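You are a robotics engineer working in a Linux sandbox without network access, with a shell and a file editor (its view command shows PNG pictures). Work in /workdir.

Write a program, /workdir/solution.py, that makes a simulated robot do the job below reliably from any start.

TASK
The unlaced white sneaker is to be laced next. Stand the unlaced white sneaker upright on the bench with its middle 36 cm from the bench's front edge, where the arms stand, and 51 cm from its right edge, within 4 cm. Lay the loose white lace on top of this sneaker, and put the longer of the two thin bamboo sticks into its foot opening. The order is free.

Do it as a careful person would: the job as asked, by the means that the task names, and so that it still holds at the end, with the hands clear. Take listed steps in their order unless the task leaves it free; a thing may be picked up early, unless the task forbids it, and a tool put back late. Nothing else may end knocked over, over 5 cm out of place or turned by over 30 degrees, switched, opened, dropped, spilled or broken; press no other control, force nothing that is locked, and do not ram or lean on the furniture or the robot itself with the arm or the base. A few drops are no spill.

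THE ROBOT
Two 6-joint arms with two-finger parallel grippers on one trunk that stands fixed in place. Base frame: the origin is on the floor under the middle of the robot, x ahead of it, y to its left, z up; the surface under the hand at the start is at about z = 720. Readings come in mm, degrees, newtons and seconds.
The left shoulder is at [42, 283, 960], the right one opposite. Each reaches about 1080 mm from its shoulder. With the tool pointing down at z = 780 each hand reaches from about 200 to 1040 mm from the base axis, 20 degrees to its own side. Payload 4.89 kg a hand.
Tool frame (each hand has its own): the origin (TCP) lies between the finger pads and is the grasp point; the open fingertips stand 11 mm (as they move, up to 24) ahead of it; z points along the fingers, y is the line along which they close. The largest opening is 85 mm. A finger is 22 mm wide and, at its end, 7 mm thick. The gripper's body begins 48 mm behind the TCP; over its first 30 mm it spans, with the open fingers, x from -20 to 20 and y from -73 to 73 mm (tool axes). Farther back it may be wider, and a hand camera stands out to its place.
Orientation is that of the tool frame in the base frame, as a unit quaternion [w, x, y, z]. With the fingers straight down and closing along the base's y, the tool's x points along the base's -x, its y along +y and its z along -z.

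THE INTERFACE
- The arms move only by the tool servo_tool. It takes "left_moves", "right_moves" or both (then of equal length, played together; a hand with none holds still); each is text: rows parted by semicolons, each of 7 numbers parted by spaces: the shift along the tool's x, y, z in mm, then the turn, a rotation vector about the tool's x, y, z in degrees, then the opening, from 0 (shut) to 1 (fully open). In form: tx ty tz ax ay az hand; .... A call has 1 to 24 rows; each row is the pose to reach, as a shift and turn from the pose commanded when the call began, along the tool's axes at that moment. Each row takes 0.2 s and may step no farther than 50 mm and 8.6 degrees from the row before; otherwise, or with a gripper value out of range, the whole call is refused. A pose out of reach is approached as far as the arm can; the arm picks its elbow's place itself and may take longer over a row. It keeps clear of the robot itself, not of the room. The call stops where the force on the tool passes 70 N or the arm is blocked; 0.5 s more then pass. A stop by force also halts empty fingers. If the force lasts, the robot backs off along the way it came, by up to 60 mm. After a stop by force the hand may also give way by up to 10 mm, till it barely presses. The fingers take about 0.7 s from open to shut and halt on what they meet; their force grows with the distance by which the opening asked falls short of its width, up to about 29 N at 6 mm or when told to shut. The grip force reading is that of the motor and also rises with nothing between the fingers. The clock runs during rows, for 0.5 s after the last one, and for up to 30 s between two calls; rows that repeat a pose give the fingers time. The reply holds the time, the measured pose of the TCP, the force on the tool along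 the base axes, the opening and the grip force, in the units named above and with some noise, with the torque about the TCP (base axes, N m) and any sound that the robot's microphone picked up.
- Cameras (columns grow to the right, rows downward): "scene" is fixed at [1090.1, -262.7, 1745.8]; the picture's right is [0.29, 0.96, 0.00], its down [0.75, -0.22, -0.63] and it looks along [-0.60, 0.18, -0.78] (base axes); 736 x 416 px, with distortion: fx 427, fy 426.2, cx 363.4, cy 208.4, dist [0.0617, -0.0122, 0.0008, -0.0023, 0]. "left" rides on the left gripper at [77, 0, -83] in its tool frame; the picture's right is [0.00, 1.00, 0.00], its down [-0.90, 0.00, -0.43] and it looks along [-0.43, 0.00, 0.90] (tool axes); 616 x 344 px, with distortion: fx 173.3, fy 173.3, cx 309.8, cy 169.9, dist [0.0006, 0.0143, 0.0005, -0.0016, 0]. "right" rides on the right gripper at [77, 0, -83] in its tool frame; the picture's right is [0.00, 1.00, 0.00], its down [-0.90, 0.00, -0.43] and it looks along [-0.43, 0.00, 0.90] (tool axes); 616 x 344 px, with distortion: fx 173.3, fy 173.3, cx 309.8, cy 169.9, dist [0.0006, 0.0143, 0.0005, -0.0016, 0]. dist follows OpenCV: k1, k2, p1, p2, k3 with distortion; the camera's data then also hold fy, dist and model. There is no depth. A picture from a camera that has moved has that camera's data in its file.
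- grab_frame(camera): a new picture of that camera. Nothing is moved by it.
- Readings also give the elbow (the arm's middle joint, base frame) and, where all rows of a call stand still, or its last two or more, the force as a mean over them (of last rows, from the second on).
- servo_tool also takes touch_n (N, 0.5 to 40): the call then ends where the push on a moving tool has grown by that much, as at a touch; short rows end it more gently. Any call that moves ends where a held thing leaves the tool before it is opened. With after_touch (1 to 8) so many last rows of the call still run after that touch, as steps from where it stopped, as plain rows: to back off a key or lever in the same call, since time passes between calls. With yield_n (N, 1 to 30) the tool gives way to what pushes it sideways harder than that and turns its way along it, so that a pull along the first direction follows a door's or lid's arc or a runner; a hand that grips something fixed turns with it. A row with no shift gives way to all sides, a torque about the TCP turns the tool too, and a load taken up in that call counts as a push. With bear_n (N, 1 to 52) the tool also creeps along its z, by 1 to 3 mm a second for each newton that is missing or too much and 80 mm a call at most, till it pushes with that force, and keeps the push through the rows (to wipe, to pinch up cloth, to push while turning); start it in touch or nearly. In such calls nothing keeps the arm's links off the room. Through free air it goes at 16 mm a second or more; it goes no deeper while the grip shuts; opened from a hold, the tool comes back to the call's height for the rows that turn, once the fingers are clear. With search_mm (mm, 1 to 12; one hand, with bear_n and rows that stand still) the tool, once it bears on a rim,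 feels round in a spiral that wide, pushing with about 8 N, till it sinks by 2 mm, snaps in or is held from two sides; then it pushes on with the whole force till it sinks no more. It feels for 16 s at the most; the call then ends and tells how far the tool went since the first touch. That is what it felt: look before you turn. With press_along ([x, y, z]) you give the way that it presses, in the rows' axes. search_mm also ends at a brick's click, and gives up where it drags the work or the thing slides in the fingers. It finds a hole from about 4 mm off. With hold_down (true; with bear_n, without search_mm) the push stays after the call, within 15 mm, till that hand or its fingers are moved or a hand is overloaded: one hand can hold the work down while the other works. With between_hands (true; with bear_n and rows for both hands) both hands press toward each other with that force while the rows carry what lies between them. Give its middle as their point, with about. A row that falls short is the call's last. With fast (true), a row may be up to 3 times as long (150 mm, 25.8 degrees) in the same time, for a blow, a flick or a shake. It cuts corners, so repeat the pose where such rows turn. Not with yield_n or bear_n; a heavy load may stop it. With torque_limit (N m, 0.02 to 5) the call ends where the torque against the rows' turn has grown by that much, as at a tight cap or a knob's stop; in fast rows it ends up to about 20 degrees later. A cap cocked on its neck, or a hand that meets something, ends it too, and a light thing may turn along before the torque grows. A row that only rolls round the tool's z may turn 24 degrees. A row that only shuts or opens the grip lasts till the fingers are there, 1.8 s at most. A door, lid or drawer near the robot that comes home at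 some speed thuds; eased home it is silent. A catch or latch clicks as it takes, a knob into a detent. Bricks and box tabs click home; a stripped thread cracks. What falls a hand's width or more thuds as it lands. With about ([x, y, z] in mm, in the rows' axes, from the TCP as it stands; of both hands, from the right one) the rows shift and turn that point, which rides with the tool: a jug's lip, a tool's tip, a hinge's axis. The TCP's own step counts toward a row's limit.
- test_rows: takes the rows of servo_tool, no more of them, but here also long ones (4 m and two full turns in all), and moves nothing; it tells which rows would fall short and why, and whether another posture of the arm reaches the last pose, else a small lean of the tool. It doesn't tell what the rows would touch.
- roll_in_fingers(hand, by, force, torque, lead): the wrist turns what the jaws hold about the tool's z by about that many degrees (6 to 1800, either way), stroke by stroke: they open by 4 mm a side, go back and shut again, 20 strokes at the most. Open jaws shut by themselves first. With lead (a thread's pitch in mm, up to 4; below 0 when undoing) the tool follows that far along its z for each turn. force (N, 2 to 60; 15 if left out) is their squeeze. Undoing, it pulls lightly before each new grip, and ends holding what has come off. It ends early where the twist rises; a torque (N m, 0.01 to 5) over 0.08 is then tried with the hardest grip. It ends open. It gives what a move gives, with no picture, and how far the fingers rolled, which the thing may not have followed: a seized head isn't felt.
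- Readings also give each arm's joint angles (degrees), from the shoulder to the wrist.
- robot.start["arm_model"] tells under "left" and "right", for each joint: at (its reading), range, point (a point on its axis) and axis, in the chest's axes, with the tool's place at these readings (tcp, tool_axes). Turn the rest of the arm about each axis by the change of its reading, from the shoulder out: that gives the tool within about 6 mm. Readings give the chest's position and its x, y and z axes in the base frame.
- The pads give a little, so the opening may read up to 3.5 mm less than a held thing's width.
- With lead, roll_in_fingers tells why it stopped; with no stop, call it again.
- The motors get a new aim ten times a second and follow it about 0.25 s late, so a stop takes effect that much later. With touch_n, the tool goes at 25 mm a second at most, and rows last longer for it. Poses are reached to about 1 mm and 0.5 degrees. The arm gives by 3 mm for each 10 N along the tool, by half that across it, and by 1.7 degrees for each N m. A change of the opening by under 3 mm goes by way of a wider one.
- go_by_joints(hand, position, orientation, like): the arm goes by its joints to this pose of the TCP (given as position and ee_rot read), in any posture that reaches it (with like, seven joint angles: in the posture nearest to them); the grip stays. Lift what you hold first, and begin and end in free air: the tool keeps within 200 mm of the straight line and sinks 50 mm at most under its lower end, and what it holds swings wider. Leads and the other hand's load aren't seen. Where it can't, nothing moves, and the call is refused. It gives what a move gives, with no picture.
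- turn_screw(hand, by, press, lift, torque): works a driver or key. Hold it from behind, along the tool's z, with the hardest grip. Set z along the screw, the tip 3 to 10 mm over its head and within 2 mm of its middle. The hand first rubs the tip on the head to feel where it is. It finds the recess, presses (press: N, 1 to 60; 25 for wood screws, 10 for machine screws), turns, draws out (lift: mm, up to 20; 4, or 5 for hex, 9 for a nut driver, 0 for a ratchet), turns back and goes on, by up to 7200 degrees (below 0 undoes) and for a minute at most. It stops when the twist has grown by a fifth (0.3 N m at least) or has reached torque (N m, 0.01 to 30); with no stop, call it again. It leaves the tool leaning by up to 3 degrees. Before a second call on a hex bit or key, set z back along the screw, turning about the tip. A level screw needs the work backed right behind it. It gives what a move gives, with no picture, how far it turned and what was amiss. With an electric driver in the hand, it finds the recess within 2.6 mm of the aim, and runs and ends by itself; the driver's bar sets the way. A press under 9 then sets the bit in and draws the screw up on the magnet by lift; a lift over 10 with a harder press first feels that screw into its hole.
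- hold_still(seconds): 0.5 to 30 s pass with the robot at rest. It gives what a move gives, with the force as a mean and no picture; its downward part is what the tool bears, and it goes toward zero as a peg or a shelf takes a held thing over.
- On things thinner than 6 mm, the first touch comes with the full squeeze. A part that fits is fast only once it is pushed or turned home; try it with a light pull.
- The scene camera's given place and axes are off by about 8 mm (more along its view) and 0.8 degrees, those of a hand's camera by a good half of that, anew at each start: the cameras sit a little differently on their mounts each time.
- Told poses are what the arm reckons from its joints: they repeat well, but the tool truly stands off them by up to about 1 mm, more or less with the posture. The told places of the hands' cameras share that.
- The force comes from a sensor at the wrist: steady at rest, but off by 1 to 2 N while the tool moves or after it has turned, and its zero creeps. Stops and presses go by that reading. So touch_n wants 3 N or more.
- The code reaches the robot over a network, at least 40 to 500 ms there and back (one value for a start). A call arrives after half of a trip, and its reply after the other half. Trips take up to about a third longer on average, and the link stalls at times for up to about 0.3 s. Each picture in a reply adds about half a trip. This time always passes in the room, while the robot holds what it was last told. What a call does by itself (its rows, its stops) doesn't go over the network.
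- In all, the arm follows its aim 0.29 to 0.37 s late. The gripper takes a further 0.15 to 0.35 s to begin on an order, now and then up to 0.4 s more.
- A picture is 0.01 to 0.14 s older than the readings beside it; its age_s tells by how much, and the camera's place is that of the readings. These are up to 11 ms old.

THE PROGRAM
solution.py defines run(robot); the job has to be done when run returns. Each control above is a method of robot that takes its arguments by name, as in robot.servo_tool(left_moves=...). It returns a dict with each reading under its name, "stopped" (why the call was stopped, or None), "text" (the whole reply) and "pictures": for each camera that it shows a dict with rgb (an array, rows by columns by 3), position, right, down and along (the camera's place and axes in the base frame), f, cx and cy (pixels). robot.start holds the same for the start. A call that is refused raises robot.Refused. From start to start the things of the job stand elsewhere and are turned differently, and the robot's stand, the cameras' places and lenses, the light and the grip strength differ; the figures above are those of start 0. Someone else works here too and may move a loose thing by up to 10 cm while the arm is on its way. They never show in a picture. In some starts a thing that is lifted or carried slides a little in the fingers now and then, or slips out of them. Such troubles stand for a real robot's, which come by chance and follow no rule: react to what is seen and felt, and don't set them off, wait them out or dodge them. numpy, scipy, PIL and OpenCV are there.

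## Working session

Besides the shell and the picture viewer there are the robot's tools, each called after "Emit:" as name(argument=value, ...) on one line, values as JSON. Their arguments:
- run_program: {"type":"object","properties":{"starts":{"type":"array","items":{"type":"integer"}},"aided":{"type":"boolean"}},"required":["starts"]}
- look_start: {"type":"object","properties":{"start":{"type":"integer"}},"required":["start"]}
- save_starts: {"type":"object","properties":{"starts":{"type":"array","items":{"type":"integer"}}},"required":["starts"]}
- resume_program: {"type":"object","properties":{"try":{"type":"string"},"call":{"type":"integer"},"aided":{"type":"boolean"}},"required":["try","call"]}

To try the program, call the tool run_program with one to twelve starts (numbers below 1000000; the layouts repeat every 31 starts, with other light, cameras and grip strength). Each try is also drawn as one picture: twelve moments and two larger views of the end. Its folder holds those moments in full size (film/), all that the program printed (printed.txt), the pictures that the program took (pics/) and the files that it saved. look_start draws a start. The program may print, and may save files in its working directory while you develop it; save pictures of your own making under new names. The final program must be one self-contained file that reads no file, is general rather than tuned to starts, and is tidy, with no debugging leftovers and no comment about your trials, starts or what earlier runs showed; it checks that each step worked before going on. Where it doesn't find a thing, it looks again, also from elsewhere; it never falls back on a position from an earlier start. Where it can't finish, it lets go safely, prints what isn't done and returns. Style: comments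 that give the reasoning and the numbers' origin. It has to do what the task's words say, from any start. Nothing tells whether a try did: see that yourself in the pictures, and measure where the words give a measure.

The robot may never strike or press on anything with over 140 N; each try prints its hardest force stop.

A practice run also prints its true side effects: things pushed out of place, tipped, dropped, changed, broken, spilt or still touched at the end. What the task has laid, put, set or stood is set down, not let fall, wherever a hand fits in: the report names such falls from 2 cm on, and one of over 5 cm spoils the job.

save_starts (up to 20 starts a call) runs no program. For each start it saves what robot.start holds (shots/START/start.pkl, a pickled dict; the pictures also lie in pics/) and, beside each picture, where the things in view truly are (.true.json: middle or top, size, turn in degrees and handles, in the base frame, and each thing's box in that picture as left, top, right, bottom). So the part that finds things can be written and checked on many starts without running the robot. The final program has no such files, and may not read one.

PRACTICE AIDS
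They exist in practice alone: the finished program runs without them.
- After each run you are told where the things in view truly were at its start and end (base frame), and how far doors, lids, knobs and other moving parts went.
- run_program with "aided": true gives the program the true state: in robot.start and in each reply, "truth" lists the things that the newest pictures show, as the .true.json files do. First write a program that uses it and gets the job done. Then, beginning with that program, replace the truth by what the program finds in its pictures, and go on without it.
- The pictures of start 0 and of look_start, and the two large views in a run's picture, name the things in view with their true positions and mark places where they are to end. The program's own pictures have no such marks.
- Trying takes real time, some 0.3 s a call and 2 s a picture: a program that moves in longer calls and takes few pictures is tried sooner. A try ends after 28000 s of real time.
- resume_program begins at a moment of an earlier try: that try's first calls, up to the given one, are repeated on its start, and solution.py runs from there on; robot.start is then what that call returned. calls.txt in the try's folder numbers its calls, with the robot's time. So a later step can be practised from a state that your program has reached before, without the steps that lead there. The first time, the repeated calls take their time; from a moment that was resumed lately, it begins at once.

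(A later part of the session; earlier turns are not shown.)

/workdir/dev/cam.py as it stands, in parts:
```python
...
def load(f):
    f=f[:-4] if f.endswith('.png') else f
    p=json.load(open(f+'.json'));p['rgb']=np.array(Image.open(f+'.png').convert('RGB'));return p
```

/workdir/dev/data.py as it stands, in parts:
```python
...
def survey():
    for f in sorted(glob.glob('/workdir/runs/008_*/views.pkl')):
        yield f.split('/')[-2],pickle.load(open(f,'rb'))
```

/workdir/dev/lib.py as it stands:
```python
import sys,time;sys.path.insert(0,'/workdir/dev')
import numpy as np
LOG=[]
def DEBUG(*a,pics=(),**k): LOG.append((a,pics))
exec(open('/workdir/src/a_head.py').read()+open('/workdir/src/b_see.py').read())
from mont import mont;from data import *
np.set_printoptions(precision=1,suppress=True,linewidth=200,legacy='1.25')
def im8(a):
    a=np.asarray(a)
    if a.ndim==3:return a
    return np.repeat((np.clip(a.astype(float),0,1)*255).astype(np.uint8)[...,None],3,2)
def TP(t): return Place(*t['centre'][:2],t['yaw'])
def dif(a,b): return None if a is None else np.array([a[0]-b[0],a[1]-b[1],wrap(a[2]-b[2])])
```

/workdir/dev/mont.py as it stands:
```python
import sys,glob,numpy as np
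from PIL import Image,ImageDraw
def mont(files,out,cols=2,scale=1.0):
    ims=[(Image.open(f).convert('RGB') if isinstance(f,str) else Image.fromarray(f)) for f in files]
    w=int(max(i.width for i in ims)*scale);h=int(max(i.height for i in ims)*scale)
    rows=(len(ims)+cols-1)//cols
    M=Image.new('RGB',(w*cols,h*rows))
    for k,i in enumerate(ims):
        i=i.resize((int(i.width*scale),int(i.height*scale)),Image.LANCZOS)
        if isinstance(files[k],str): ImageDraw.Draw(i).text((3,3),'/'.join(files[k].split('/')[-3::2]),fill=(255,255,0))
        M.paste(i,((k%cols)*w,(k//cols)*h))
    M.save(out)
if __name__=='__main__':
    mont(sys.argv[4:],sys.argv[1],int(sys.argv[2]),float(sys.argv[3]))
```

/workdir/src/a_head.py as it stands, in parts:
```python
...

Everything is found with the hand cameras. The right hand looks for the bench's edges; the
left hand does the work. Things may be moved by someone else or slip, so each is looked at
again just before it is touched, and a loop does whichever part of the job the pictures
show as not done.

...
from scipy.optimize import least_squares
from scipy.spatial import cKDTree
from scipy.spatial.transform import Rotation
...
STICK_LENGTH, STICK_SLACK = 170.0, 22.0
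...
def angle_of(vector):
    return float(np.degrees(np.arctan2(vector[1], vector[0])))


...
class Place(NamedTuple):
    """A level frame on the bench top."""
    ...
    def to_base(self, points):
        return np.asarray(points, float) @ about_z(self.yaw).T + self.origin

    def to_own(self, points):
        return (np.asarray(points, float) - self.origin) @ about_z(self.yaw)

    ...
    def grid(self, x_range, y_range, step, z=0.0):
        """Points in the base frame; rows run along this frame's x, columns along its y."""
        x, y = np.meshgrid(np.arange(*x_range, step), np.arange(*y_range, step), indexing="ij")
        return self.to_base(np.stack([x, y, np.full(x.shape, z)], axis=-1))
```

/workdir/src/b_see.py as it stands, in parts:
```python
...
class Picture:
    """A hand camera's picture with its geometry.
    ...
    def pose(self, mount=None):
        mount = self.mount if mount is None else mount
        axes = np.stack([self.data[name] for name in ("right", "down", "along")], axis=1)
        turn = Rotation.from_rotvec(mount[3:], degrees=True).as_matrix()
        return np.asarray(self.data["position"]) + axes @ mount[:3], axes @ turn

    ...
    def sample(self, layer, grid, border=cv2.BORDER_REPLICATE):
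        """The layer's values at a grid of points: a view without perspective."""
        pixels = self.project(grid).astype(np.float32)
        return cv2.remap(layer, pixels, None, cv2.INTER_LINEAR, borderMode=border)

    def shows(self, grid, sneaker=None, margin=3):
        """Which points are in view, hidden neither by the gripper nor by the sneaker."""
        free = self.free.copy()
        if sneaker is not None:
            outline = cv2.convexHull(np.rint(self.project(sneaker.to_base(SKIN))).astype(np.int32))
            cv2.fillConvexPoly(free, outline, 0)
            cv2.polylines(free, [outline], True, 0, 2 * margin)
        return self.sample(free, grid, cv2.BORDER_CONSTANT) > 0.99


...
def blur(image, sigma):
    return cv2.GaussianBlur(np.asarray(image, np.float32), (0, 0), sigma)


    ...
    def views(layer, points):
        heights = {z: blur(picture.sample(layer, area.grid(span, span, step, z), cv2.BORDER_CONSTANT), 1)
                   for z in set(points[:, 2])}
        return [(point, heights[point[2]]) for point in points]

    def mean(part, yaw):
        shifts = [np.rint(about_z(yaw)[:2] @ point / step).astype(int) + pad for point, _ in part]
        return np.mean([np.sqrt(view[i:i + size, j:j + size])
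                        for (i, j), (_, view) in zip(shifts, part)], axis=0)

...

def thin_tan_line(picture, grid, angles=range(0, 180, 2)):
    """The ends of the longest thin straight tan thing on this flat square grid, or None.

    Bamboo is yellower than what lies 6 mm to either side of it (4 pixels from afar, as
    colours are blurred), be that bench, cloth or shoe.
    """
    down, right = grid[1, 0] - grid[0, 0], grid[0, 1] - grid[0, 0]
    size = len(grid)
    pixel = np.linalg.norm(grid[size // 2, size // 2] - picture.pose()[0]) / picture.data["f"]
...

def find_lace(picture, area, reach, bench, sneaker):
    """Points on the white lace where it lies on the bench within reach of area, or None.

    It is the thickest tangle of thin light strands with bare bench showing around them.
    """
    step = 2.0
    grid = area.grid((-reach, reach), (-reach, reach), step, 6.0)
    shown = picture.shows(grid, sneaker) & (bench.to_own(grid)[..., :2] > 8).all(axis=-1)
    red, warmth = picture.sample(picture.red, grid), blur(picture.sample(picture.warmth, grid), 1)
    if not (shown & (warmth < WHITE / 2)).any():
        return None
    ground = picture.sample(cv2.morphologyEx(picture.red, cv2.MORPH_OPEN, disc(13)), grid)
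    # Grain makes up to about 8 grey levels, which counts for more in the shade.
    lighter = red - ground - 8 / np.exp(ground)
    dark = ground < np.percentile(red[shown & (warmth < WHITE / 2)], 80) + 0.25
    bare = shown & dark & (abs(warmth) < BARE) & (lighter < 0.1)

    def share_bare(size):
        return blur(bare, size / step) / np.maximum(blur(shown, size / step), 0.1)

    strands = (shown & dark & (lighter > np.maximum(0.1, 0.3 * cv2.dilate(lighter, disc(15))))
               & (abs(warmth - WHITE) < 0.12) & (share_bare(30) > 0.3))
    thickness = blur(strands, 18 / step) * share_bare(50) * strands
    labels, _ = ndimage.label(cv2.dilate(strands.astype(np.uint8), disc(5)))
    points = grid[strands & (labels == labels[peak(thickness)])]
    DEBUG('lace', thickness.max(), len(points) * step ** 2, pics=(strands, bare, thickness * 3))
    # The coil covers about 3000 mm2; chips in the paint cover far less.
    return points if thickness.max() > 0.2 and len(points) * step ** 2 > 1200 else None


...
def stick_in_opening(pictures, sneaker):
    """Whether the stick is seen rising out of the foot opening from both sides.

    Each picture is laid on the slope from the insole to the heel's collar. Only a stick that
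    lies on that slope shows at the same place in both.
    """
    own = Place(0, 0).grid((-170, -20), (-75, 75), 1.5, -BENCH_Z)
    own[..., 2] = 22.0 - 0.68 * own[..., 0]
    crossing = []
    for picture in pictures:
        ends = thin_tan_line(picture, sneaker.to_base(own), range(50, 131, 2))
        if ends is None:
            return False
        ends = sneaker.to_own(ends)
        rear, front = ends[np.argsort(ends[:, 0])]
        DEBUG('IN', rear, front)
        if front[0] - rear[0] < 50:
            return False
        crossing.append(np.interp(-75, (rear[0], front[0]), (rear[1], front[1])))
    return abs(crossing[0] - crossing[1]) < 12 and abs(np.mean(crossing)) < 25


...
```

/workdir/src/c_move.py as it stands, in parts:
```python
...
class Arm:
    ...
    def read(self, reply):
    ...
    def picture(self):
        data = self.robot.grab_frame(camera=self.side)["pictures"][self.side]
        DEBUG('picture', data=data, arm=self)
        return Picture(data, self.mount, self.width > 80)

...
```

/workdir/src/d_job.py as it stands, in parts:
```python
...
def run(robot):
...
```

```bash
cd /workdir && grep -v -e '^cand' -e PIC runs/009_start4/log.txt | cut -c1-150; grep -v -e '^  ' runs/009_start10/log.txt | cut -c1-170 | sed 's/Place//g; s/\.[0-9][0-9]*,/,/g' | head -24
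```

```text
  l t0.0 [ 526.6  192.  1052.4] y0 p0 w85.3 F[0. 0. 0.] 
  r t0.0 [ 510.3 -232.  1143.2] y0 p0 w85.3 F[0. 0. 0.] 
  r t3.5 [ 330.3 -639.9 1072.8] y0 p10 w85.3 F[-0.7 -0.8  0.5] 
  r t5.5 [ 409.1 -633.5 1084.9] y0 p0 w85.3 F[-0.1  0.3  0.4] 
BENCH Place(x=220.600, y=-628.8, yaw=0.0) Place(x=222.2, y=-629.9, yaw=0.0)
GOAL Place(x=582.2, y=-119.899, yaw=0.0)
  l t8.3 [ 500.3   -9.8 1085.3] y0 p0 w85.3 F[-0.  -0.5 -0. ] 
  l t11.2 [455.2  23.6 983.9] y35 p-17 w85.3 F[ 0.4 -2.6 -0.1] 
  l t14.8 [566.9 -51.4 931.4] y-35 p27 w85.3 F[ 0.3  2.6 -0.1] 
CAND Place(x=458.2, y=25.100, yaw=96.0) [Place(x=459.430, y=25.555, yaw=94.113), Place(x=456.721, y=24.672, yaw=93.800)]
BARE 0.019
mount [457.5  26.8  93.9   1.8  -2.1   1.7  -0.2   0.1   0. ] 0.405
STATE Place(x=457.423, y=26.787, yaw=93.806) ["the sneaker isn't at its place", "the stick isn't in the foot opening", "the lace isn't on the sneaker"
  l t18.1 [ 470.8  -59.9 1174.4] y-0 p-0 w85.3 F[-0.3 -0.2 -0. ] 
TRACK Place(x=458.111, y=27.656, yaw=94.028)
room
END Place(x=582.2, y=-119.899, yaw=90) 0.0
SPOT [457.2 -59.9 720. ] 166.604
  l t22.2 [461.9 -16.6 913.9] y-86 p0 w85.3 F[-0.6  4.1  0. ] 
TRACK Place(x=457.326, y=27.266, yaw=93.786)
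  l t24.2 [460.9 -17.8 859.1] y-86 p0 w85.3 F[-1.1  4.3  0.2] 
  l t25.4 [461.  -17.8 859.1] y-86 p0 w85.3 F[-0.9  4.1  0.4] 
  l t29.5 [460.9 -18.  784.1] y-86 p0 w85.3 F[ 0.2 -0.5  0. ] 
  l t31.9 [461.7 -17.9 785.5] y-87 p0 w74.0 F[0.8 0.6 4.3] 
  l t33.8 [462.1 -18.1 822.1] y-86 p0 w74.0 F[ 0.3  0.1 -3. ] 
  l t36.0 [ 460.2 -107.9  831.1] y-86 p-0 w0.0 F[-0.3  0.6  1.6] stopped in row 5 (left hand): the held thing left the tool; the commanded pose is now
  l t37.6 [ 460.1 -107.6  830.6] y-86 p-0 w85.3 F[0.3 0.2 0.3] 
  l t39.3 [ 459.9 -107.   910.4] y-86 p-0 w85.3 F[-0.3  0.3  0.4] 
  l t42.1 [566.1 -49.1 931.1] y-35 p27 w85.3 F[ 1.4 -1.4 -0.5] 
  l t45.8 [454.1  25.2 983.6] y35 p-17 w85.3 F[ 1.4 -6.3 -0.2] 
TRACK Place(x=467.170, y=-22.002, yaw=95.711)
TRACK Place(x=467.007, y=-22.238, yaw=95.729)
IN [-90.6  -9.6  83.6] [-54.9  -5.1  59.3]
ON [0.020, 0.016]
STATE Place(x=467.007, y=-22.238, yaw=95.729) ["the sneaker isn't at its place", "the stick isn't in the foot opening", "the lace isn't on the sneaker
  l t48.7 [ 473.4  -59.5 1174.4] y0 p0 w85.3 F[ 0.4 -4.3 -0.1] 
TRACK Place(x=467.823, y=-20.843, yaw=95.749)
room
END Place(x=582.2, y=-119.899, yaw=90) 0.0
SPOT [472.2 -74.9 720. ] 164.283
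  l t52.8 [474.4 -65.6 914.1] y-84 p-0 w85.3 F[ 0.1 -0.1 -0.2] 
TRACK Place(x=466.614, y=-21.336, yaw=95.477)
  l t54.7 [472.2 -66.5 859.4] y-84 p-0 w85.3 F[-0.2  0.7  0.1] 
  l t55.9 [472.2 -66.5 859.6] y-84 p-0 w85.3 F[ 0.   0.1 -0. ] 
  l t60.0 [471.6 -65.4 783.5] y-84 p-0 w85.3 F[-0.3 -0.1  0.1] 
  l t62.0 [472.1 -65.6 785. ] y-84 p-0 w74.0 F[1.5 0.2 3.9] 
  l t65.0 [472.4 -65.4 823.1] y-84 p0 w59.1 F[0.3 0.6 2.7] 
  l t66.6 [ 477.9 -117.9  823.2] y-85 p0 w59.1 F[-0.3  5.2  5.2] 
  l t67.8 [ 474.2 -122.   823.4] y-89 p-0 w58.9 F[0.1 1.9 7.6] 
  l t69.9 [ 582.2 -165.8  823.5] y-90 p0 w58.9 F[-4.5  2.5  6.1] 
  l t71.1 [ 583.  -166.3  823.7] y-90 p0 w58.9 F[-1.8  0.3  1.1] stopped in row 2 (left hand): the force on the tool changed by as much as was asked; 
  l t72.3 [ 583.1 -166.3  823.7] y-90 p0 w58.9 F[-1.3 -0.5 -0.1] 
  l t73.5 [ 583.1 -166.3  823.7] y-90 p0 w58.9 F[-0.9 -0.4  0. ] stopped in row 3 (left hand): the force on the tool changed by as much as was asked; 
  l t74.7 [ 583.5 -166.3  823.9] y-90 p0 w58.9 F[ 0.1 -0.2 -0.1] 
  l t75.9 [ 583.5 -166.3  823.9] y-90 p0 w58.9 F[-0.2  0.5  0.6] stopped in row 3 (left hand): the force on the tool changed by as much as was asked; 
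  l t77.0 [ 583.5 -166.3  823.9] y-90 p0 w58.9 F[-0.1  0.3  0.2] 
  l t78.6 [ 583.5 -166.4  823.7] y-90 p-0 w85.3 F[-0.   0.1  0.1] 
  l t80.4 [ 583.4 -166.   910.1] y-90 p0 w85.3 F[0.  0.3 0.3] 
  l t83.1 [574.6 -97.  931.8] y-35 p27 w85.3 F[ 1.2 -1.8 -1. ] 
  l t86.8 [464.5 -23.5 983.3] y35 p-17 w85.3 F[ 1.3 -6.8 -0.4] 
TRACK Place(x=581.927, y=-122.815, yaw=90.833)
TRACK Place(x=580.651, y=-122.742, yaw=90.319)
ON [0.032, 0.017]
STATE Place(x=580.651, y=-122.742, yaw=90.319) ["the stick isn't in the foot opening", "the lace isn't on the sneaker"]
  l t89.4 [ 500.1   -9.8 1085. ] y0 p0 w85.3 F[ 0.6 -4.6 -0.6] 
STICK (([[583.1,  46.3, 722. ],        [655.9, 204.4, 722. ]]), 174.013)
GRIPS [(7.581, ([642.5, 175.3, 744. ]), -114.713), (8.418, ([596.5,  75.4, 744. ]), 65.286)]
  l t92.8 [596.2  74.5 909.8] y65 p0 w85.3 F[ 1.9 -8.3 -1.5] 
  l t94.2 [596.3  75.8 863.3] y65 p0 w85.3 F[ 2.1 -7.8 -0.7] 
STICK (([[583.7,  47.2, 722. ],        [656. , 203.8, 722. ]]), 172.516)
GRIPS [(7.580, ([642.9, 175.4, 744. ]), -114.801), (8.419, ([596.8,  75.6, 744. ]), 65.198)]
  l t96.5 [597.1  75.4 863.4] y65 p0 w21.6 F[ 1.8 -8.2 -1.4] 
  l t101.9 [597.1  76.1 752.7] y65 p0 w21.6 F[-0.2  0.   0.2] 
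  l t104.1 [597.   76.1 744.2] y65 p0 w21.6 F[-0.6  0.3  1.4] stopped in row 8 (left hand): the force on the tool changed by as much as was asked; the
  l t106.1 [597.   76.1 744.3] y65 p0 w3.5 F[-0.1 -0.1  0.7] 
  l t109.4 [596.2  75.9 910.2] y65 p0 w3.5 F[ 0.3  0.3 -0.2] 
  l t112.2 [480.6 -61.5 927. ] y90 p0 w3.5 F[ 0.  -1.1  0.1] 
TRACK Place(x=582.447, y=-122.499, yaw=90.810)
  l t116.5 [ 585.  -303.3  952. ] y91 p42 w3.5 F[-0.7  0.3 -1.3] 
  l t117.8 [ 585.  -303.2  952.2] y91 p42 w3.5 F[-0.6  0.4 -1.7] 
  l t122.8 [ 583.9 -242.7  869. ] y91 p42 w3.5 F[ 0.2 -1.  -0.3] 
  l t124.4 [ 584.5 -233.7  856.5] y91 p42 w3.5 F[0.8 0.1 0.2] 
  l t125.9 [ 584.4 -233.8  856.6] y91 p42 w25.9 F[ 0.5  0.2 -0.1] 
  l t127.9 [ 584.3 -200.2  894.1] y91 p42 w25.9 F[ 0.3 -0.2 -0.6] 
  l t129.1 [ 584.1 -200.4  910.2] y91 p42 w25.9 F[ 0.1 -0.1 -0.5] 
  l t132.4 [ 579.2 -124.   982.6] y35 p-17 w85.3 F[0.5 1.8 2.6] 
  l t135.2 [ 655.6 -174.8  947.1] y-13 p13 w85.3 F[0.  5.6 2.2] 
TRACK Place(x=581.089, y=-122.359, yaw=91.197)
TRACK Place(x=580.988, y=-121.688, yaw=90.874)
IN [-156.5   -1.8  128.4] [-36.6   3.   46.9]
IN [-159.5    0.1  130.5] [-45.5   0.1  52.9]
ON [0.015, 0.009]
STATE Place(x=580.988, y=-121.688, yaw=90.874) ["the lace isn't on the sneaker"]
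  l t138.4 [ 499.1   -9.6 1085.7] y0 p0 w85.3 F[-0.1  4.5  2.3] 
lace 0.426 3628.0
LACEGRIP (16.004, ([ 399.8, -254.7,  744. ]), -30.0)
  l t141.5 [ 399.6 -254.9  909.5] y-30 p0 w85.3 F[-0.3  5.3  2.5] 
  l t142.9 [ 399.8 -253.9  863.9] y-30 p-0 w85.3 F[-0.1  5.6  2.8] 
lace 0.395 3388.0
LACEGRIP (16.478, ([ 399.1, -256.1,  744. ]), -30.0)
  l t144.5 [ 399. -257.  864.] y-30 p-0 w85.3 F[0.  6.1 2.7] 
  l t150.3 [ 399.3 -255.8  744. ] y-30 p0 w85.3 F[-0.2  0.  -0.2] 
  l t151.6 [ 399.2 -255.7  737.9] y-30 p0 w72.1 F[-0.4 -0.3 -0.3] 
  l t153.0 [ 399.2 -256.4  742. ] y-30 p0 w51.3 F[-0.2 -0.3  0.1] 
  l t154.9 [ 398.7 -256.1  746.5] y-30 p0 w8.9 F[-0.6 -1.1  1.8] 
  l t158.3 [ 398.3 -256.3  908.8] y-30 p0 w8.1 F[-0.4 -0.2 -0.3] 
  l t161.0 [ 481.6 -185.3  927.5] y-89 p-0 w6.8 F[-0.8  2.3 -0.1] 
TRACK Place(x=581.451, y=-121.461, yaw=90.996)
  l t164.1 [581.  -96.6 917.7] y-89 p0 w6.8 F[-0.9  2.8  0.1] 
  l t166.3 [581.  -96.5 857.8] y-89 p0 w6.8 F[-0.9  2.8  0.2] 
  l t171.1 [581.1 -96.6 824.2] y-89 p0 w6.8 F[-0.2  0.7  1.3] stopped in row 20 (left hand): the force on the tool changed by as much as was asked; th
  l t172.4 [581.2 -96.5 827.2] y-89 p0 w25.7 F[-0.6  0.4  0.1] 
  l t174.2 [581.1 -96.4 827.1] y-89 p0 w50.8 F[ 0.1  0.2 -0.2] 
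  l t175.9 [581.1 -96.4 827.1] y-89 p0 w85.3 F[-0.1 -0.2 -0.1] 
  l t178.7 [580.7 -96.3 909.8] y-89 p0 w85.3 F[ 0.2 -0.2 -0.4] 
  l t180.9 [ 647.8 -158.4  922.1] y-55 p17 w85.3 F[ 1.3 -1.4 -1. ] 
  l t184.9 [ 578.8 -123.3  984.8] y35 p-17 w85.3 F[ 1.2 -6.7 -0.8] 
TRACK Place(x=580.488, y=-122.057, yaw=90.526)
TRACK Place(x=581.335, y=-121.653, yaw=91.273)
IN [-80.    1.6  76.4] [-56.    0.1  60.1]
ON [0.164, 0.117]
lace 0.155 296.0
lace 0.072 220.0
STATE Place(x=581.335, y=-121.653, yaw=91.273) ["the stick isn't in the foot opening"]
  l t187.9 [667.3 126.2 965.9] y0 p0 w85.3 F[ 0.8 -4.3 -1.2] 
STICK (([[781.9, 104.4, 722. ],        [948.4, 104.2, 722. ]]), 166.500)
GRIPS [(8.999, ([810.1, 104.4, 744. ]), -0.093)]
  l t190.4 [809.9 104.7 909.5] y0 p0 w85.3 F[ 1.5 -4.9 -0.9] 
  l t191.8 [810.7 104.5 863.8] y0 p0 w85.3 F[ 0.8 -4.5 -0.7] 
STICK (([[767.1, 106.2, 722. ],        [944.1, 106.8, 722. ]]), 177.001)
GRIPS [(8.999, ([800.6, 106.3, 744. ]), 0.217)]
  l t194.1 [800.4 106.6 863.7] y0 p-0 w21.6 F[ 0.7 -4.8 -1. ] 
  l t197.0 [801.2 106.2 820.2] y0 p-0 w21.6 F[ 0.2  0.2 -0.3] stopped in row 4 (left hand): the force on the tool changed by as much as was asked; the
  l t198.7 [800.8 106.1 910.4] y0 p-0 w21.6 F[-0.1 -0.2 -0.3] 
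  l t201.7 [ 578.9 -123.3  984.1] y35 p-17 w84.8 F[ 0.  -2.4  0.2] 
  l t204.5 [ 654.3 -173.6  946.6] y-13 p13 w84.8 F[0.  1.3 0.1] 
TRACK Place(x=581.500, y=-121.630, yaw=91.223)
TRACK Place(x=581.190, y=-121.899, yaw=90.668)
IN [-150.5   -0.4  124.3] [-36.5   0.6  46.8]
IN [-150.5    0.2  124.3] [-45.5  -0.   52.9]
ON [0.115, 0.112]
lace 0.097 264.0
lace 0.139 252.0
STATE Place(x=581.190, y=-121.899, yaw=90.668) []
  l t207.4 [ 533.5 -121.3 1055. ] y-0 p-15 w84.8 F[-0.5 -0.1  0.6] 
TRACK Place(x=581.172, y=-121.266, yaw=91.187)
BENCH (x=272, y=-632, yaw=0.0) (x=271, y=-632, yaw=0.0)
GOAL (x=631, y=-122, yaw=0.0)
cand (x=795, y=239, yaw=-52.0) 0.309
cand (x=729, y=365, yaw=108.0) 0.224
cand (x=813, y=329, yaw=28.0) 0.168
cand (x=791, y=243, yaw=-56.0) 0.845
cand (x=889, y=152, yaw=-92.0) 0.217
cand (x=791, y=243, yaw=-56.0) 0.833
cand (x=904, y=167, yaw=-100.0) 0.178
CAND (x=795, y=239, yaw=-52.0) [(x=793, y=243, yaw=-55.599), (x=792, y=243, yaw=-55.365)]
BARE 0.620
cand (x=878, y=303, yaw=120.0) 0.184
cand (x=800, y=350, yaw=48.0) 0.134
cand (x=846, y=314, yaw=116.0) 0.207
cand (x=756, y=370, yaw=84.0) 0.126
CAND (x=729, y=365, yaw=108.0) [None, None]
cand (x=831, y=263, yaw=-24.0) 0.181
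cand (x=793, y=366, yaw=44.0) 0.152
cand (x=926, y=314, yaw=84.0) 0.136
cand (x=804, y=358, yaw=40.0) 0.178
cand (x=803, y=245, yaw=-32.0) 0.127
CAND (x=813, y=329, yaw=28.0) [None, None]
cand (x=792, y=241, yaw=-52.0) 0.842
cand (x=936, y=145, yaw=-64.0) 0.276
```

View /workdir/runs/009_start4/film.png

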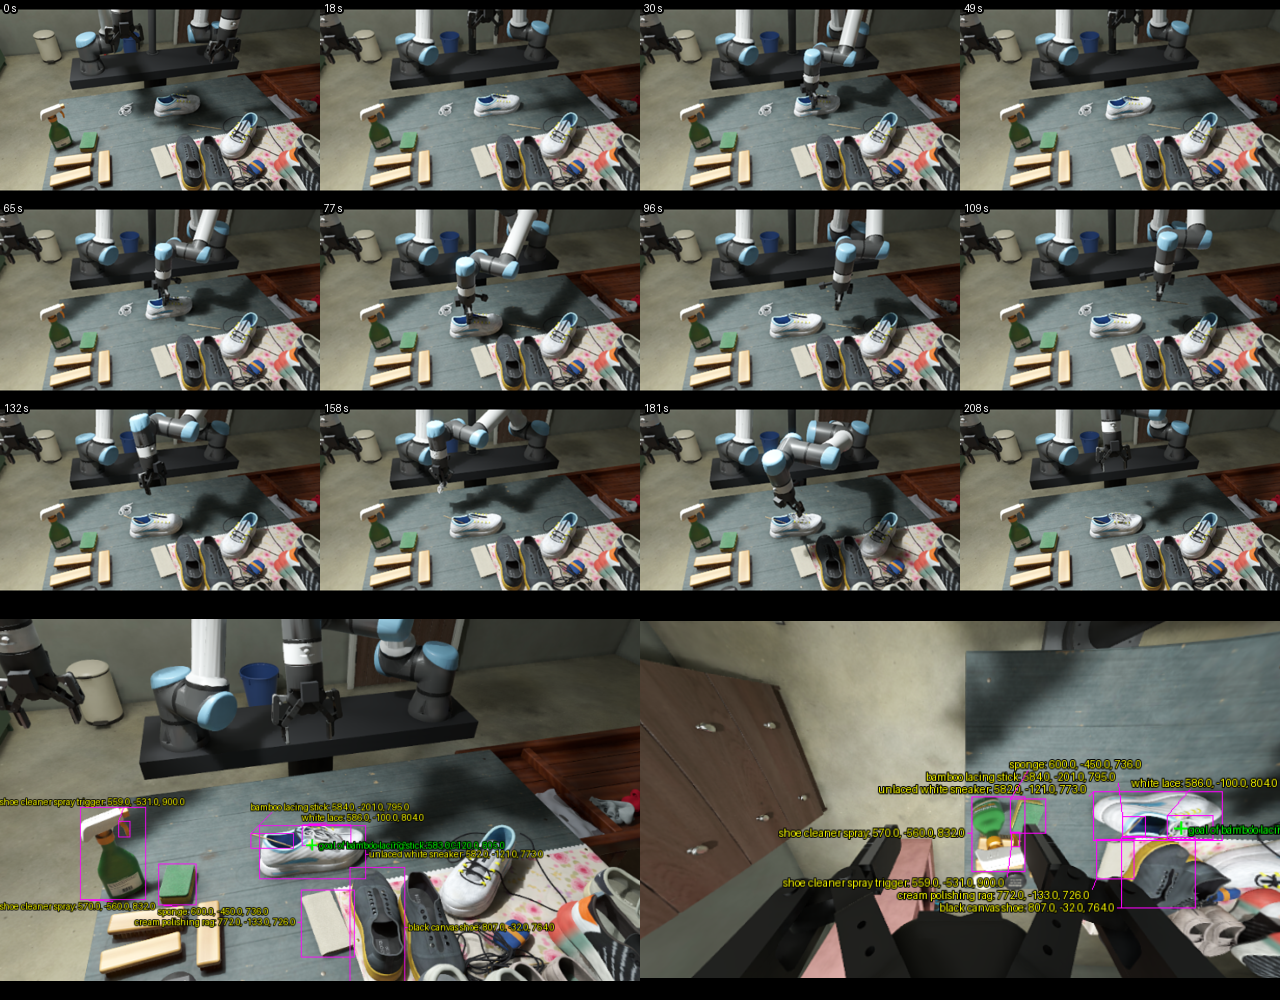

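```bash
cd /workdir && for s in 0 1 10; do grep -A13 SPOT runs/009_start$s/log.txt | tail -3 | cut -c1-90;  grep -A22 SPOT runs/009_start$s/log.txt | grep '^  l' | sed -n '8,13p' | cut -c1-90; echo; done; python3 - <<'E'
import sys;sys.path.insert(0,'dev')
from lib import *
import pickle
P=pickle.load(open('runs/009_start4/views.pkl','rb'));print(len(P))
mont([P[i][0]['rgb'] for i in (-7,-6,-5,-4,-3,-2)],'/tmp/a.png',3,.9)
E
```

```text
  l t41.5 [ 406.8 -103.9  822.9] y90 p0 w74.5 F[ 1.5  4.7 -9.2] 
  l t43.9 [ 531.8 -164.3  822.3] y90 p0 w74.5 F[ 2.   4.9 -9.1] 
  l t47.9 [ 532.3 -165.   784.9] y90 p-0 w74.5 F[-0.1 -0.1 -2.2] stopped in row 16 (left h
  l t41.5 [ 406.8 -103.9  822.9] y90 p0 w74.5 F[ 1.5  4.7 -9.2] 
  l t43.9 [ 531.8 -164.3  822.3] y90 p0 w74.5 F[ 2.   4.9 -9.1] 
  l t47.9 [ 532.3 -165.   784.9] y90 p-0 w74.5 F[-0.1 -0.1 -2.2] stopped in row 16 (left h
  l t50.0 [ 532.3 -165.   784.9] y90 p-0 w85.3 F[-0.2  0.1 -0.3] 
  l t52.3 [ 532.6 -164.7  909.4] y90 p-0 w85.3 F[ 0.  -0.4 -0.4] 
  l t55.2 [315.2  51.5 983.5] y35 p-17 w85.3 F[-0.3 -1.9  3.1] 

  l t44.1 [314.   53.5 821.5] y-90 p0 w73.5 F[ 0.6  0.3 -3.3] 
  l t47.3 [ 484.6 -110.6  822.5] y-90 p0 w73.5 F[ 0.7  0.8 -3.9] 
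  l t48.6 [ 484.5 -111.2  821. ] y-90 p0 w73.5 F[ 0.7 -0.2 -2.6] stopped in row 3 (left ha
  l t44.1 [314.   53.5 821.5] y-90 p0 w73.5 F[ 0.6  0.3 -3.3] 
  l t47.3 [ 484.6 -110.6  822.5] y-90 p0 w73.5 F[ 0.7  0.8 -3.9] 
  l t48.6 [ 484.5 -111.2  821. ] y-90 p0 w73.5 F[ 0.7 -0.2 -2.6] stopped in row 3 (left ha
  l t49.9 [ 484.5 -111.3  821.3] y-90 p0 w73.5 F[ 0.1 -0.1 -2.4] 
  l t51.4 [ 484.8 -111.5  817.2] y-90 p1 w73.5 F[ 0.4  0.1 -3.1] stopped in row 4 (left ha
  l t52.7 [ 484.6 -110.9  817.3] y-90 p0 w73.5 F[ 0.1 -0.2 -3.2] 

  l t166.7 [463.9 -45.6 822.6] y74 p0 w74.4 F[-0.7  0.5 -4.1] 
  l t168.5 [476.7 -46.8 821.9] y90 p-0 w74.4 F[-0.2  1.1 -3.4] 
  l t171.4 [ 631.5 -166.1  820.9] y91 p-0 w74.4 F[-0.3  0.9 -3.9] 
  l t166.7 [463.9 -45.6 822.6] y74 p0 w74.4 F[-0.7  0.5 -4.1] 
  l t168.5 [476.7 -46.8 821.9] y90 p-0 w74.4 F[-0.2  1.1 -3.4] 
  l t171.4 [ 631.5 -166.1  820.9] y91 p-0 w74.4 F[-0.3  0.9 -3.9] 
  l t175.3 [ 632.1 -166.5  783.8] y91 p-0 w74.4 F[ 0.   0.3 -1.6] stopped in row 15 (left 
  l t177.0 [ 632.1 -166.5  783.9] y91 p-0 w85.3 F[0.1 0.2 0.3] 
  l t179.3 [ 631.3 -166.6  909.8] y91 p-1 w85.3 F[0.2 0.1 0. ] 

28
```

View /tmp/a.png

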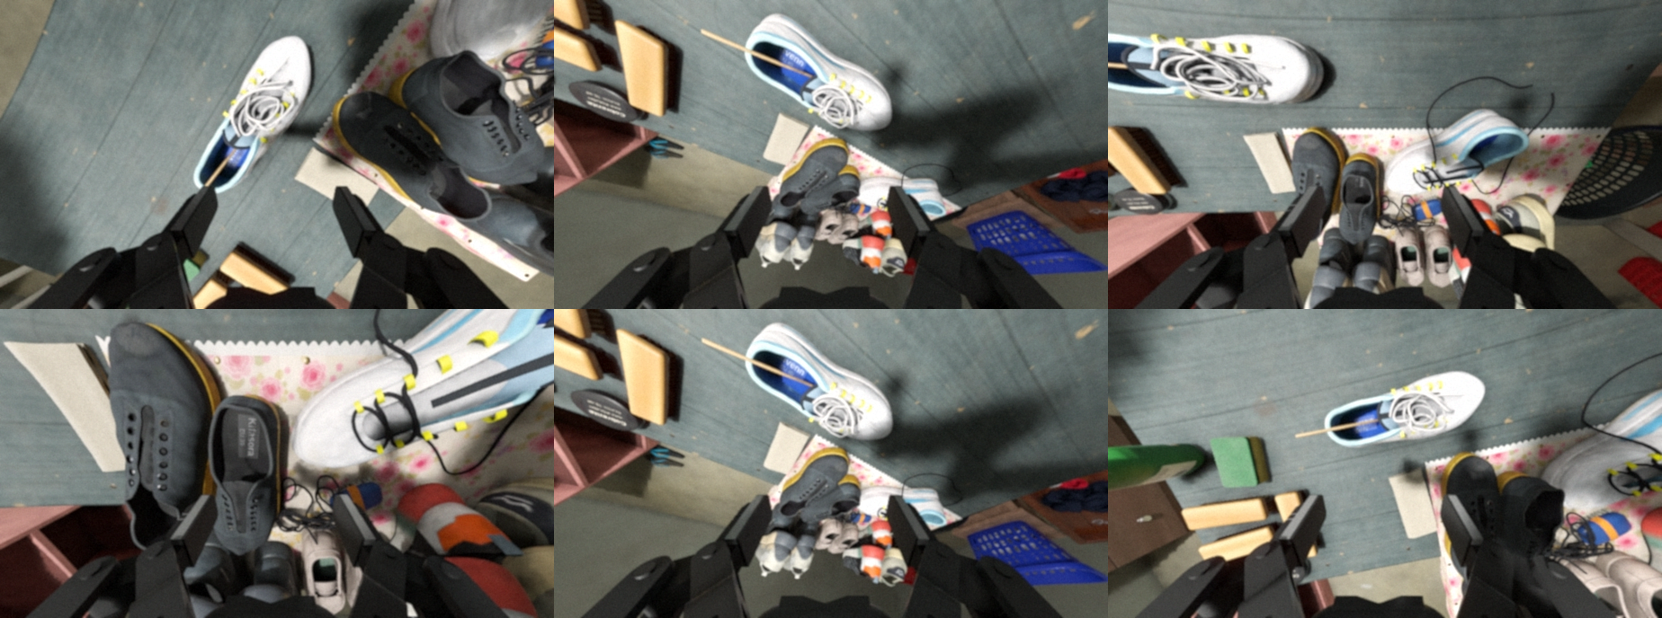

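```bash
cd /workdir && cat > /tmp/t3.py <<'E'
import sys;sys.path.insert(0,'dev')
from lib import *
import pickle
np.set_printoptions(precision=2)
def stats(P,e):
    d=(e[1]-e[0]);L=np.linalg.norm(d);pl=Place(*e.mean(0)[:2],angle_of(d));px=np.linalg.norm(e.mean(0)-P.pose()[0])/173;a=max(6,4*px)
    g=pl.grid((-L/2+3,L/2-3),(-a,a+.1),a/4,2);y=P.sample(P.yellow,g);r=P.sample(P.red,g)
    return np.array([L,px,np.median(y.max(1)),np.percentile(y.max(1),90),np.median(abs(r[:,0]-r[:,-1])),np.percentile(abs(r[:,0]-r[:,-1]),90),np.median(r[:,4]-r[:,[0,-1]].max(1))])
for n,D in survey():
    for tag,side,p,K in D:
        if tag!='stick':continue
        P=Picture(p,np.zeros(6),True);t=K['bamboo lacing stick']
        e=thin_tan_line(P,Place(*t['centre'][:2]).grid((-120,120),(-120,120),1.5,2))
        f=thin_tan_line(P,Place(t['centre'][0]+230,t['centre'][1]-100).grid((-180,180),(-180,180),1.5,2))
        print(n,stats(P,e),stats(P,f))
D=pickle.load(open('runs/009_start4/views.pkl','rb'))
for i in(-5,-4):
    P=Picture(*D[i]);print(stats(P,thin_tan_line(P,Place(850,100).grid((-180,180),(-180,180),1.5,2))))
for i in(11,12,13):
    P=Picture(*D[i]);print(i,stats(P,thin_tan_line(P,Place(620,125).grid((-120,120),(-120,120),1.5,2))))
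E
python3 /tmp/t3.py
```

```text
008_start32 [180.01   1.53   0.28   0.33   0.04   0.5    0.54] [156.01   2.18   0.57   0.58   0.33   0.68   0.52]
008_start34 [169.5    1.52   0.24   0.3    0.05   0.56   0.6 ] [180.     2.16   0.5    0.58   0.17   0.39   0.8 ]
008_start36 [169.5    1.53   0.34   0.39   0.05   0.51   0.64] [157.51   2.15   0.61   0.68   0.23   0.65   0.73]
008_start39 [171.     1.53   0.34   0.39   0.05   0.55   0.61] [165.01   2.15   0.57   0.65   0.19   0.5    0.73]
008_start41 [172.5    1.52   0.2    0.29   0.05   0.42   0.35] [177.01   2.2    0.49   0.55   0.26   0.48   0.72]
008_start43 [165.03   1.53   0.28   0.33   0.03   0.52   0.56] [177.     2.13   0.53   0.58   0.18   0.31   0.69]
008_start44 [177.02   1.53   0.31   0.36   0.04   0.51   0.6 ] [165.     2.17   0.57   0.62   0.2    0.61   0.68]
008_start48 [169.52   1.53   0.27   0.33   0.04   0.53   0.62] [177.     2.17   0.54   0.59   0.21   0.54   0.81]
008_start50 [175.52   1.52   0.29   0.35   0.03   0.56   0.59] [67.51  1.87  0.99  1.09  0.27  0.62  0.12]
008_start64 [174.01   1.52   0.29   0.35   0.05   0.55   0.65] [190.51   2.16   0.54   0.59   0.29   0.53   0.83]
[175.5    2.48   0.43   0.51   0.35   0.48   0.4 ]
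[180.     1.47   0.43   0.69   0.22   0.5    0.67]
11 [177.02   2.21   0.29   0.32   0.1    0.27   0.54]
12 [175.52   2.57   0.22   0.23   0.03   0.08   0.34]
13 [174.03   2.91   0.2    0.21   0.03   0.08   0.36]
```

```bash
cd /workdir && python3 - <<'E'
s=open('src/b_see.py').read()
a=s.index('def thin_tan_line');b=s.index('def find_lace')
s=s[:a]+'''def tan_lines(picture, grid, angles=range(0, 180, 2)):
    """The ends of the thin straight tan things on this flat square grid, the longest first.

    Bamboo is yellower than what lies to either side of it, be that bench, cloth or shoe.
    """
    down, right = grid[1, 0] - grid[0, 0], grid[0, 1] - grid[0, 0]
    size = len(grid)
    aside = round(picture.clear_of(grid[size // 2, size // 2]) / np.linalg.norm(down))
    view = np.where(picture.shows(grid), picture.sample(picture.yellow, grid), np.nan)
    runs = []
    for angle in angles:
        turn = cv2.getRotationMatrix2D((size / 2, size / 2), float(angle), 1)
        turned = cv2.warpAffine(view, turn, (size, size), borderValue=np.nan)
        sides = np.maximum(np.roll(turned, aside, axis=0), np.roll(turned, -aside, axis=0))
        ridge = cv2.blur(np.nan_to_num(turned - sides), (3, 1))
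        # Along each row, the stretch over which ridge most outweighs no ridge.
        total = np.cumsum(np.clip(ridge / 0.12, 0, 1) - 0.6, axis=1)
        gain = total - np.minimum.accumulate(total, axis=1)
        for row in find_peaks(gain[3:-3].max(axis=1), height=4, distance=5)[0] + 3:
            end = gain[row].argmax()
            start = total[row, :end].argmin() + 1
            rows, columns = np.mgrid[row - 3:row + 4, start:end + 1].reshape(2, -1)
            line = np.polyfit(columns, rows, 1, w=np.maximum(ridge[rows, columns], 1e-3))
            ends = [cv2.invertAffineTransform(turn) @ (c, np.polyval(line, c), 1) for c in (start, end)]
            runs.append((gain[row, end], grid[0, 0] + np.array(ends) @ [right, down]))
    lines = []
    for _, ends in sorted(runs, key=lambda run: -run[0])[:150]:
        # Parts of a line turn up again at nearby angles.
        if all(np.linalg.norm(np.linspace(*line, 40) - ends.mean(axis=0), axis=1).min() > 8
               for line in lines):
            lines.append(ends)
    return lines


def find_stick(picture, area, reach, bench):
    """The ends of the longer stick where it lies on the bench within reach of area, or None.

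    The yellow rims of the black shoes' soles are as thin and as long. But their colour is
    stronger, and they don't have the same even ground on both sides.
    """
    for ends in tan_lines(picture, area.grid((-reach, reach), (-reach, reach), 1.5, 2.0)):
        if (abs(np.linalg.norm(ends[1] - ends[0]) - STICK_LENGTH) > STICK_SLACK
                or bench.to_own(ends.mean(axis=0))[:2].min() < 10):
            continue
        aside = picture.clear_of(ends.mean(axis=0))
        strip = Place(*ends.mean(axis=0)[:2], angle_of(ends[1] - ends[0])).grid(
            (-70, 70), (-2 * aside, 2.1 * aside), aside / 2, 2.0)
        uneven = np.ptp(picture.sample(picture.red, strip)[:, [0, 1, 2, 6, 7, 8]], axis=1)
        colour = picture.sample(picture.yellow, strip)[:, 4]
        DEBUG('line', ends, np.percentile(uneven, 40), np.median(colour))
        if np.percentile(uneven, 40) < 0.25 and np.median(colour) < 0.5:
            return ends
    return None


'''+s[b:]
s=s.replace('''    def shows(self, grid''','''    def clear_of(self, point):
        """How far beside a stick there its colour has faded: 6 mm, or from afar 4 pixels."""
        return max(6.0, 4 * np.linalg.norm(point - self.pose()[0]) / self.data["f"])

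    def shows(self, grid''')
a=s.index("        ends = thin_tan_line(picture, sneaker.to_base(own)");b=s.index("        rear, front =")
s=s[:a]+'''        lines = tan_lines(picture, sneaker.to_base(own), range(50, 131, 2))
        if not lines:
            return False
        ends = sneaker.to_own(lines[0])
'''+s[b:]
s=s.replace("front[0] - rear[0] < 50","front[0] - rear[0] < 45")
open('src/b_see.py','w').write(s)
h=open('src/a_head.py').read()
h=h.replace("from scipy.spatial import","from scipy.signal import find_peaks\nfrom scipy.spatial import")
h=h.replace('''Everything is found with the hand cameras. The right hand looks for the bench's edges; the
left hand does the work. Things may be moved by someone else or slip, so each is looked at
again just before it is touched, and a loop does whichever part of the job the pictures
show as not done.''','''Everything is found with the hand cameras. One hand works at a time, whichever has the
things in easy reach. Things may be moved by someone else or slip, so each is looked at
again just before it is touched, and a loop does whichever part of the job the pictures
show as not done.''')
open('src/a_head.py','w').write(h)
E
cat > /tmp/t3.py <<'E'
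import sys;sys.path.insert(0,'dev')
from lib import *
import pickle
def f(P,A,r):
    LOG.clear();t=time.time();e=find_stick(P,A,r,Place(125,-680));return (e is not None,[(round(float(a[2]),2),round(float(a[3]),2)) for a,_ in LOG],round(time.time()-t,1))
for n,D in survey():
    o=[]
    for tag,side,p,K in D:
        if tag not in('stick','over'):continue
        P=Picture(p,np.zeros(6),True);t=K['bamboo lacing stick']
        o+=[f(P,Place(*t['centre'][:2]),330),f(P,Place(t['centre'][0]+230,t['centre'][1]-100),180)]
    print(n,*o)
D=pickle.load(open('runs/009_start4/views.pkl','rb'))
for i in(-5,-4,11,12,13,14,15):
    print(i,f(Picture(*D[i]),Place(750,100),330))
E
python3 /tmp/t3.py
```

```text
008_start32 (True, [(0.06, 0.21)], 0.4) (False, [(0.5, 0.5)], 0.1) (True, [(0.06, 0.28)], 0.4) (False, [(1.07, 0.46)], 0.1)
008_start34 (True, [(1.63, 0.3), (0.07, 0.17)], 0.4) (False, [(1.62, 0.31)], 0.1) (True, [(0.06, 0.24)], 0.4) (False, [(0.93, 0.5)], 0.1)
008_start36 (True, [(0.07, 0.27)], 0.4) (False, [(0.67, 0.56), (1.48, 0.3)], 0.1) (True, [(0.09, 0.34)], 0.4) (False, [(1.07, 0.54)], 0.1)
008_start39 (True, [(0.08, 0.26)], 0.3) (False, [(0.5, 0.53)], 0.1) (True, [(0.08, 0.34)], 0.4) (False, [(1.2, 0.53)], 0.1)
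008_start41 (True, [(0.07, 0.19)], 0.3) (False, [], 0.1) (True, [(0.07, 0.2)], 0.4) (False, [(0.87, 0.47)], 0.1)
008_start43 (True, [(0.46, 0.5), (0.07, 0.21)], 0.4) (False, [(0.46, 0.45)], 0.1) (True, [(0.05, 0.28)], 0.4) (False, [(0.95, 0.52)], 0.1)
008_start44 (True, [(0.06, 0.25)], 0.4) (False, [(0.49, 0.46)], 0.1) (True, [(0.06, 0.31)], 0.4) (False, [(1.11, 0.51)], 0.1)
008_start48 (True, [(0.08, 0.2)], 0.4) (False, [(1.6, 0.37)], 0.1) (True, [(0.07, 0.27)], 0.3) (False, [(1.05, 0.51)], 0.1)
008_start50 (True, [(0.08, 0.22)], 0.3) (False, [(0.62, 0.5), (1.38, 0.3)], 0.1) (True, [(0.07, 0.29)], 0.3) (False, [], 0.1)
008_start64 (True, [(0.06, 0.23)], 0.4) (False, [(0.52, 0.54), (1.57, 0.3)], 0.1) (True, [(0.06, 0.29)], 0.4) (False, [(0.92, 0.56)], 0.1)
-5 (False, [(1.39, 0.42)], 0.3)
-4 (False, [(0.84, 0.41)], 0.3)
11 (True, [(0.22, 0.3)], 0.4)
12 (True, [(0.06, 0.22)], 0.4)
13 (True, [(0.06, 0.2)], 0.3)
14 (True, [(0.06, 0.29)], 0.3)
15 (False, [], 0.4)
```

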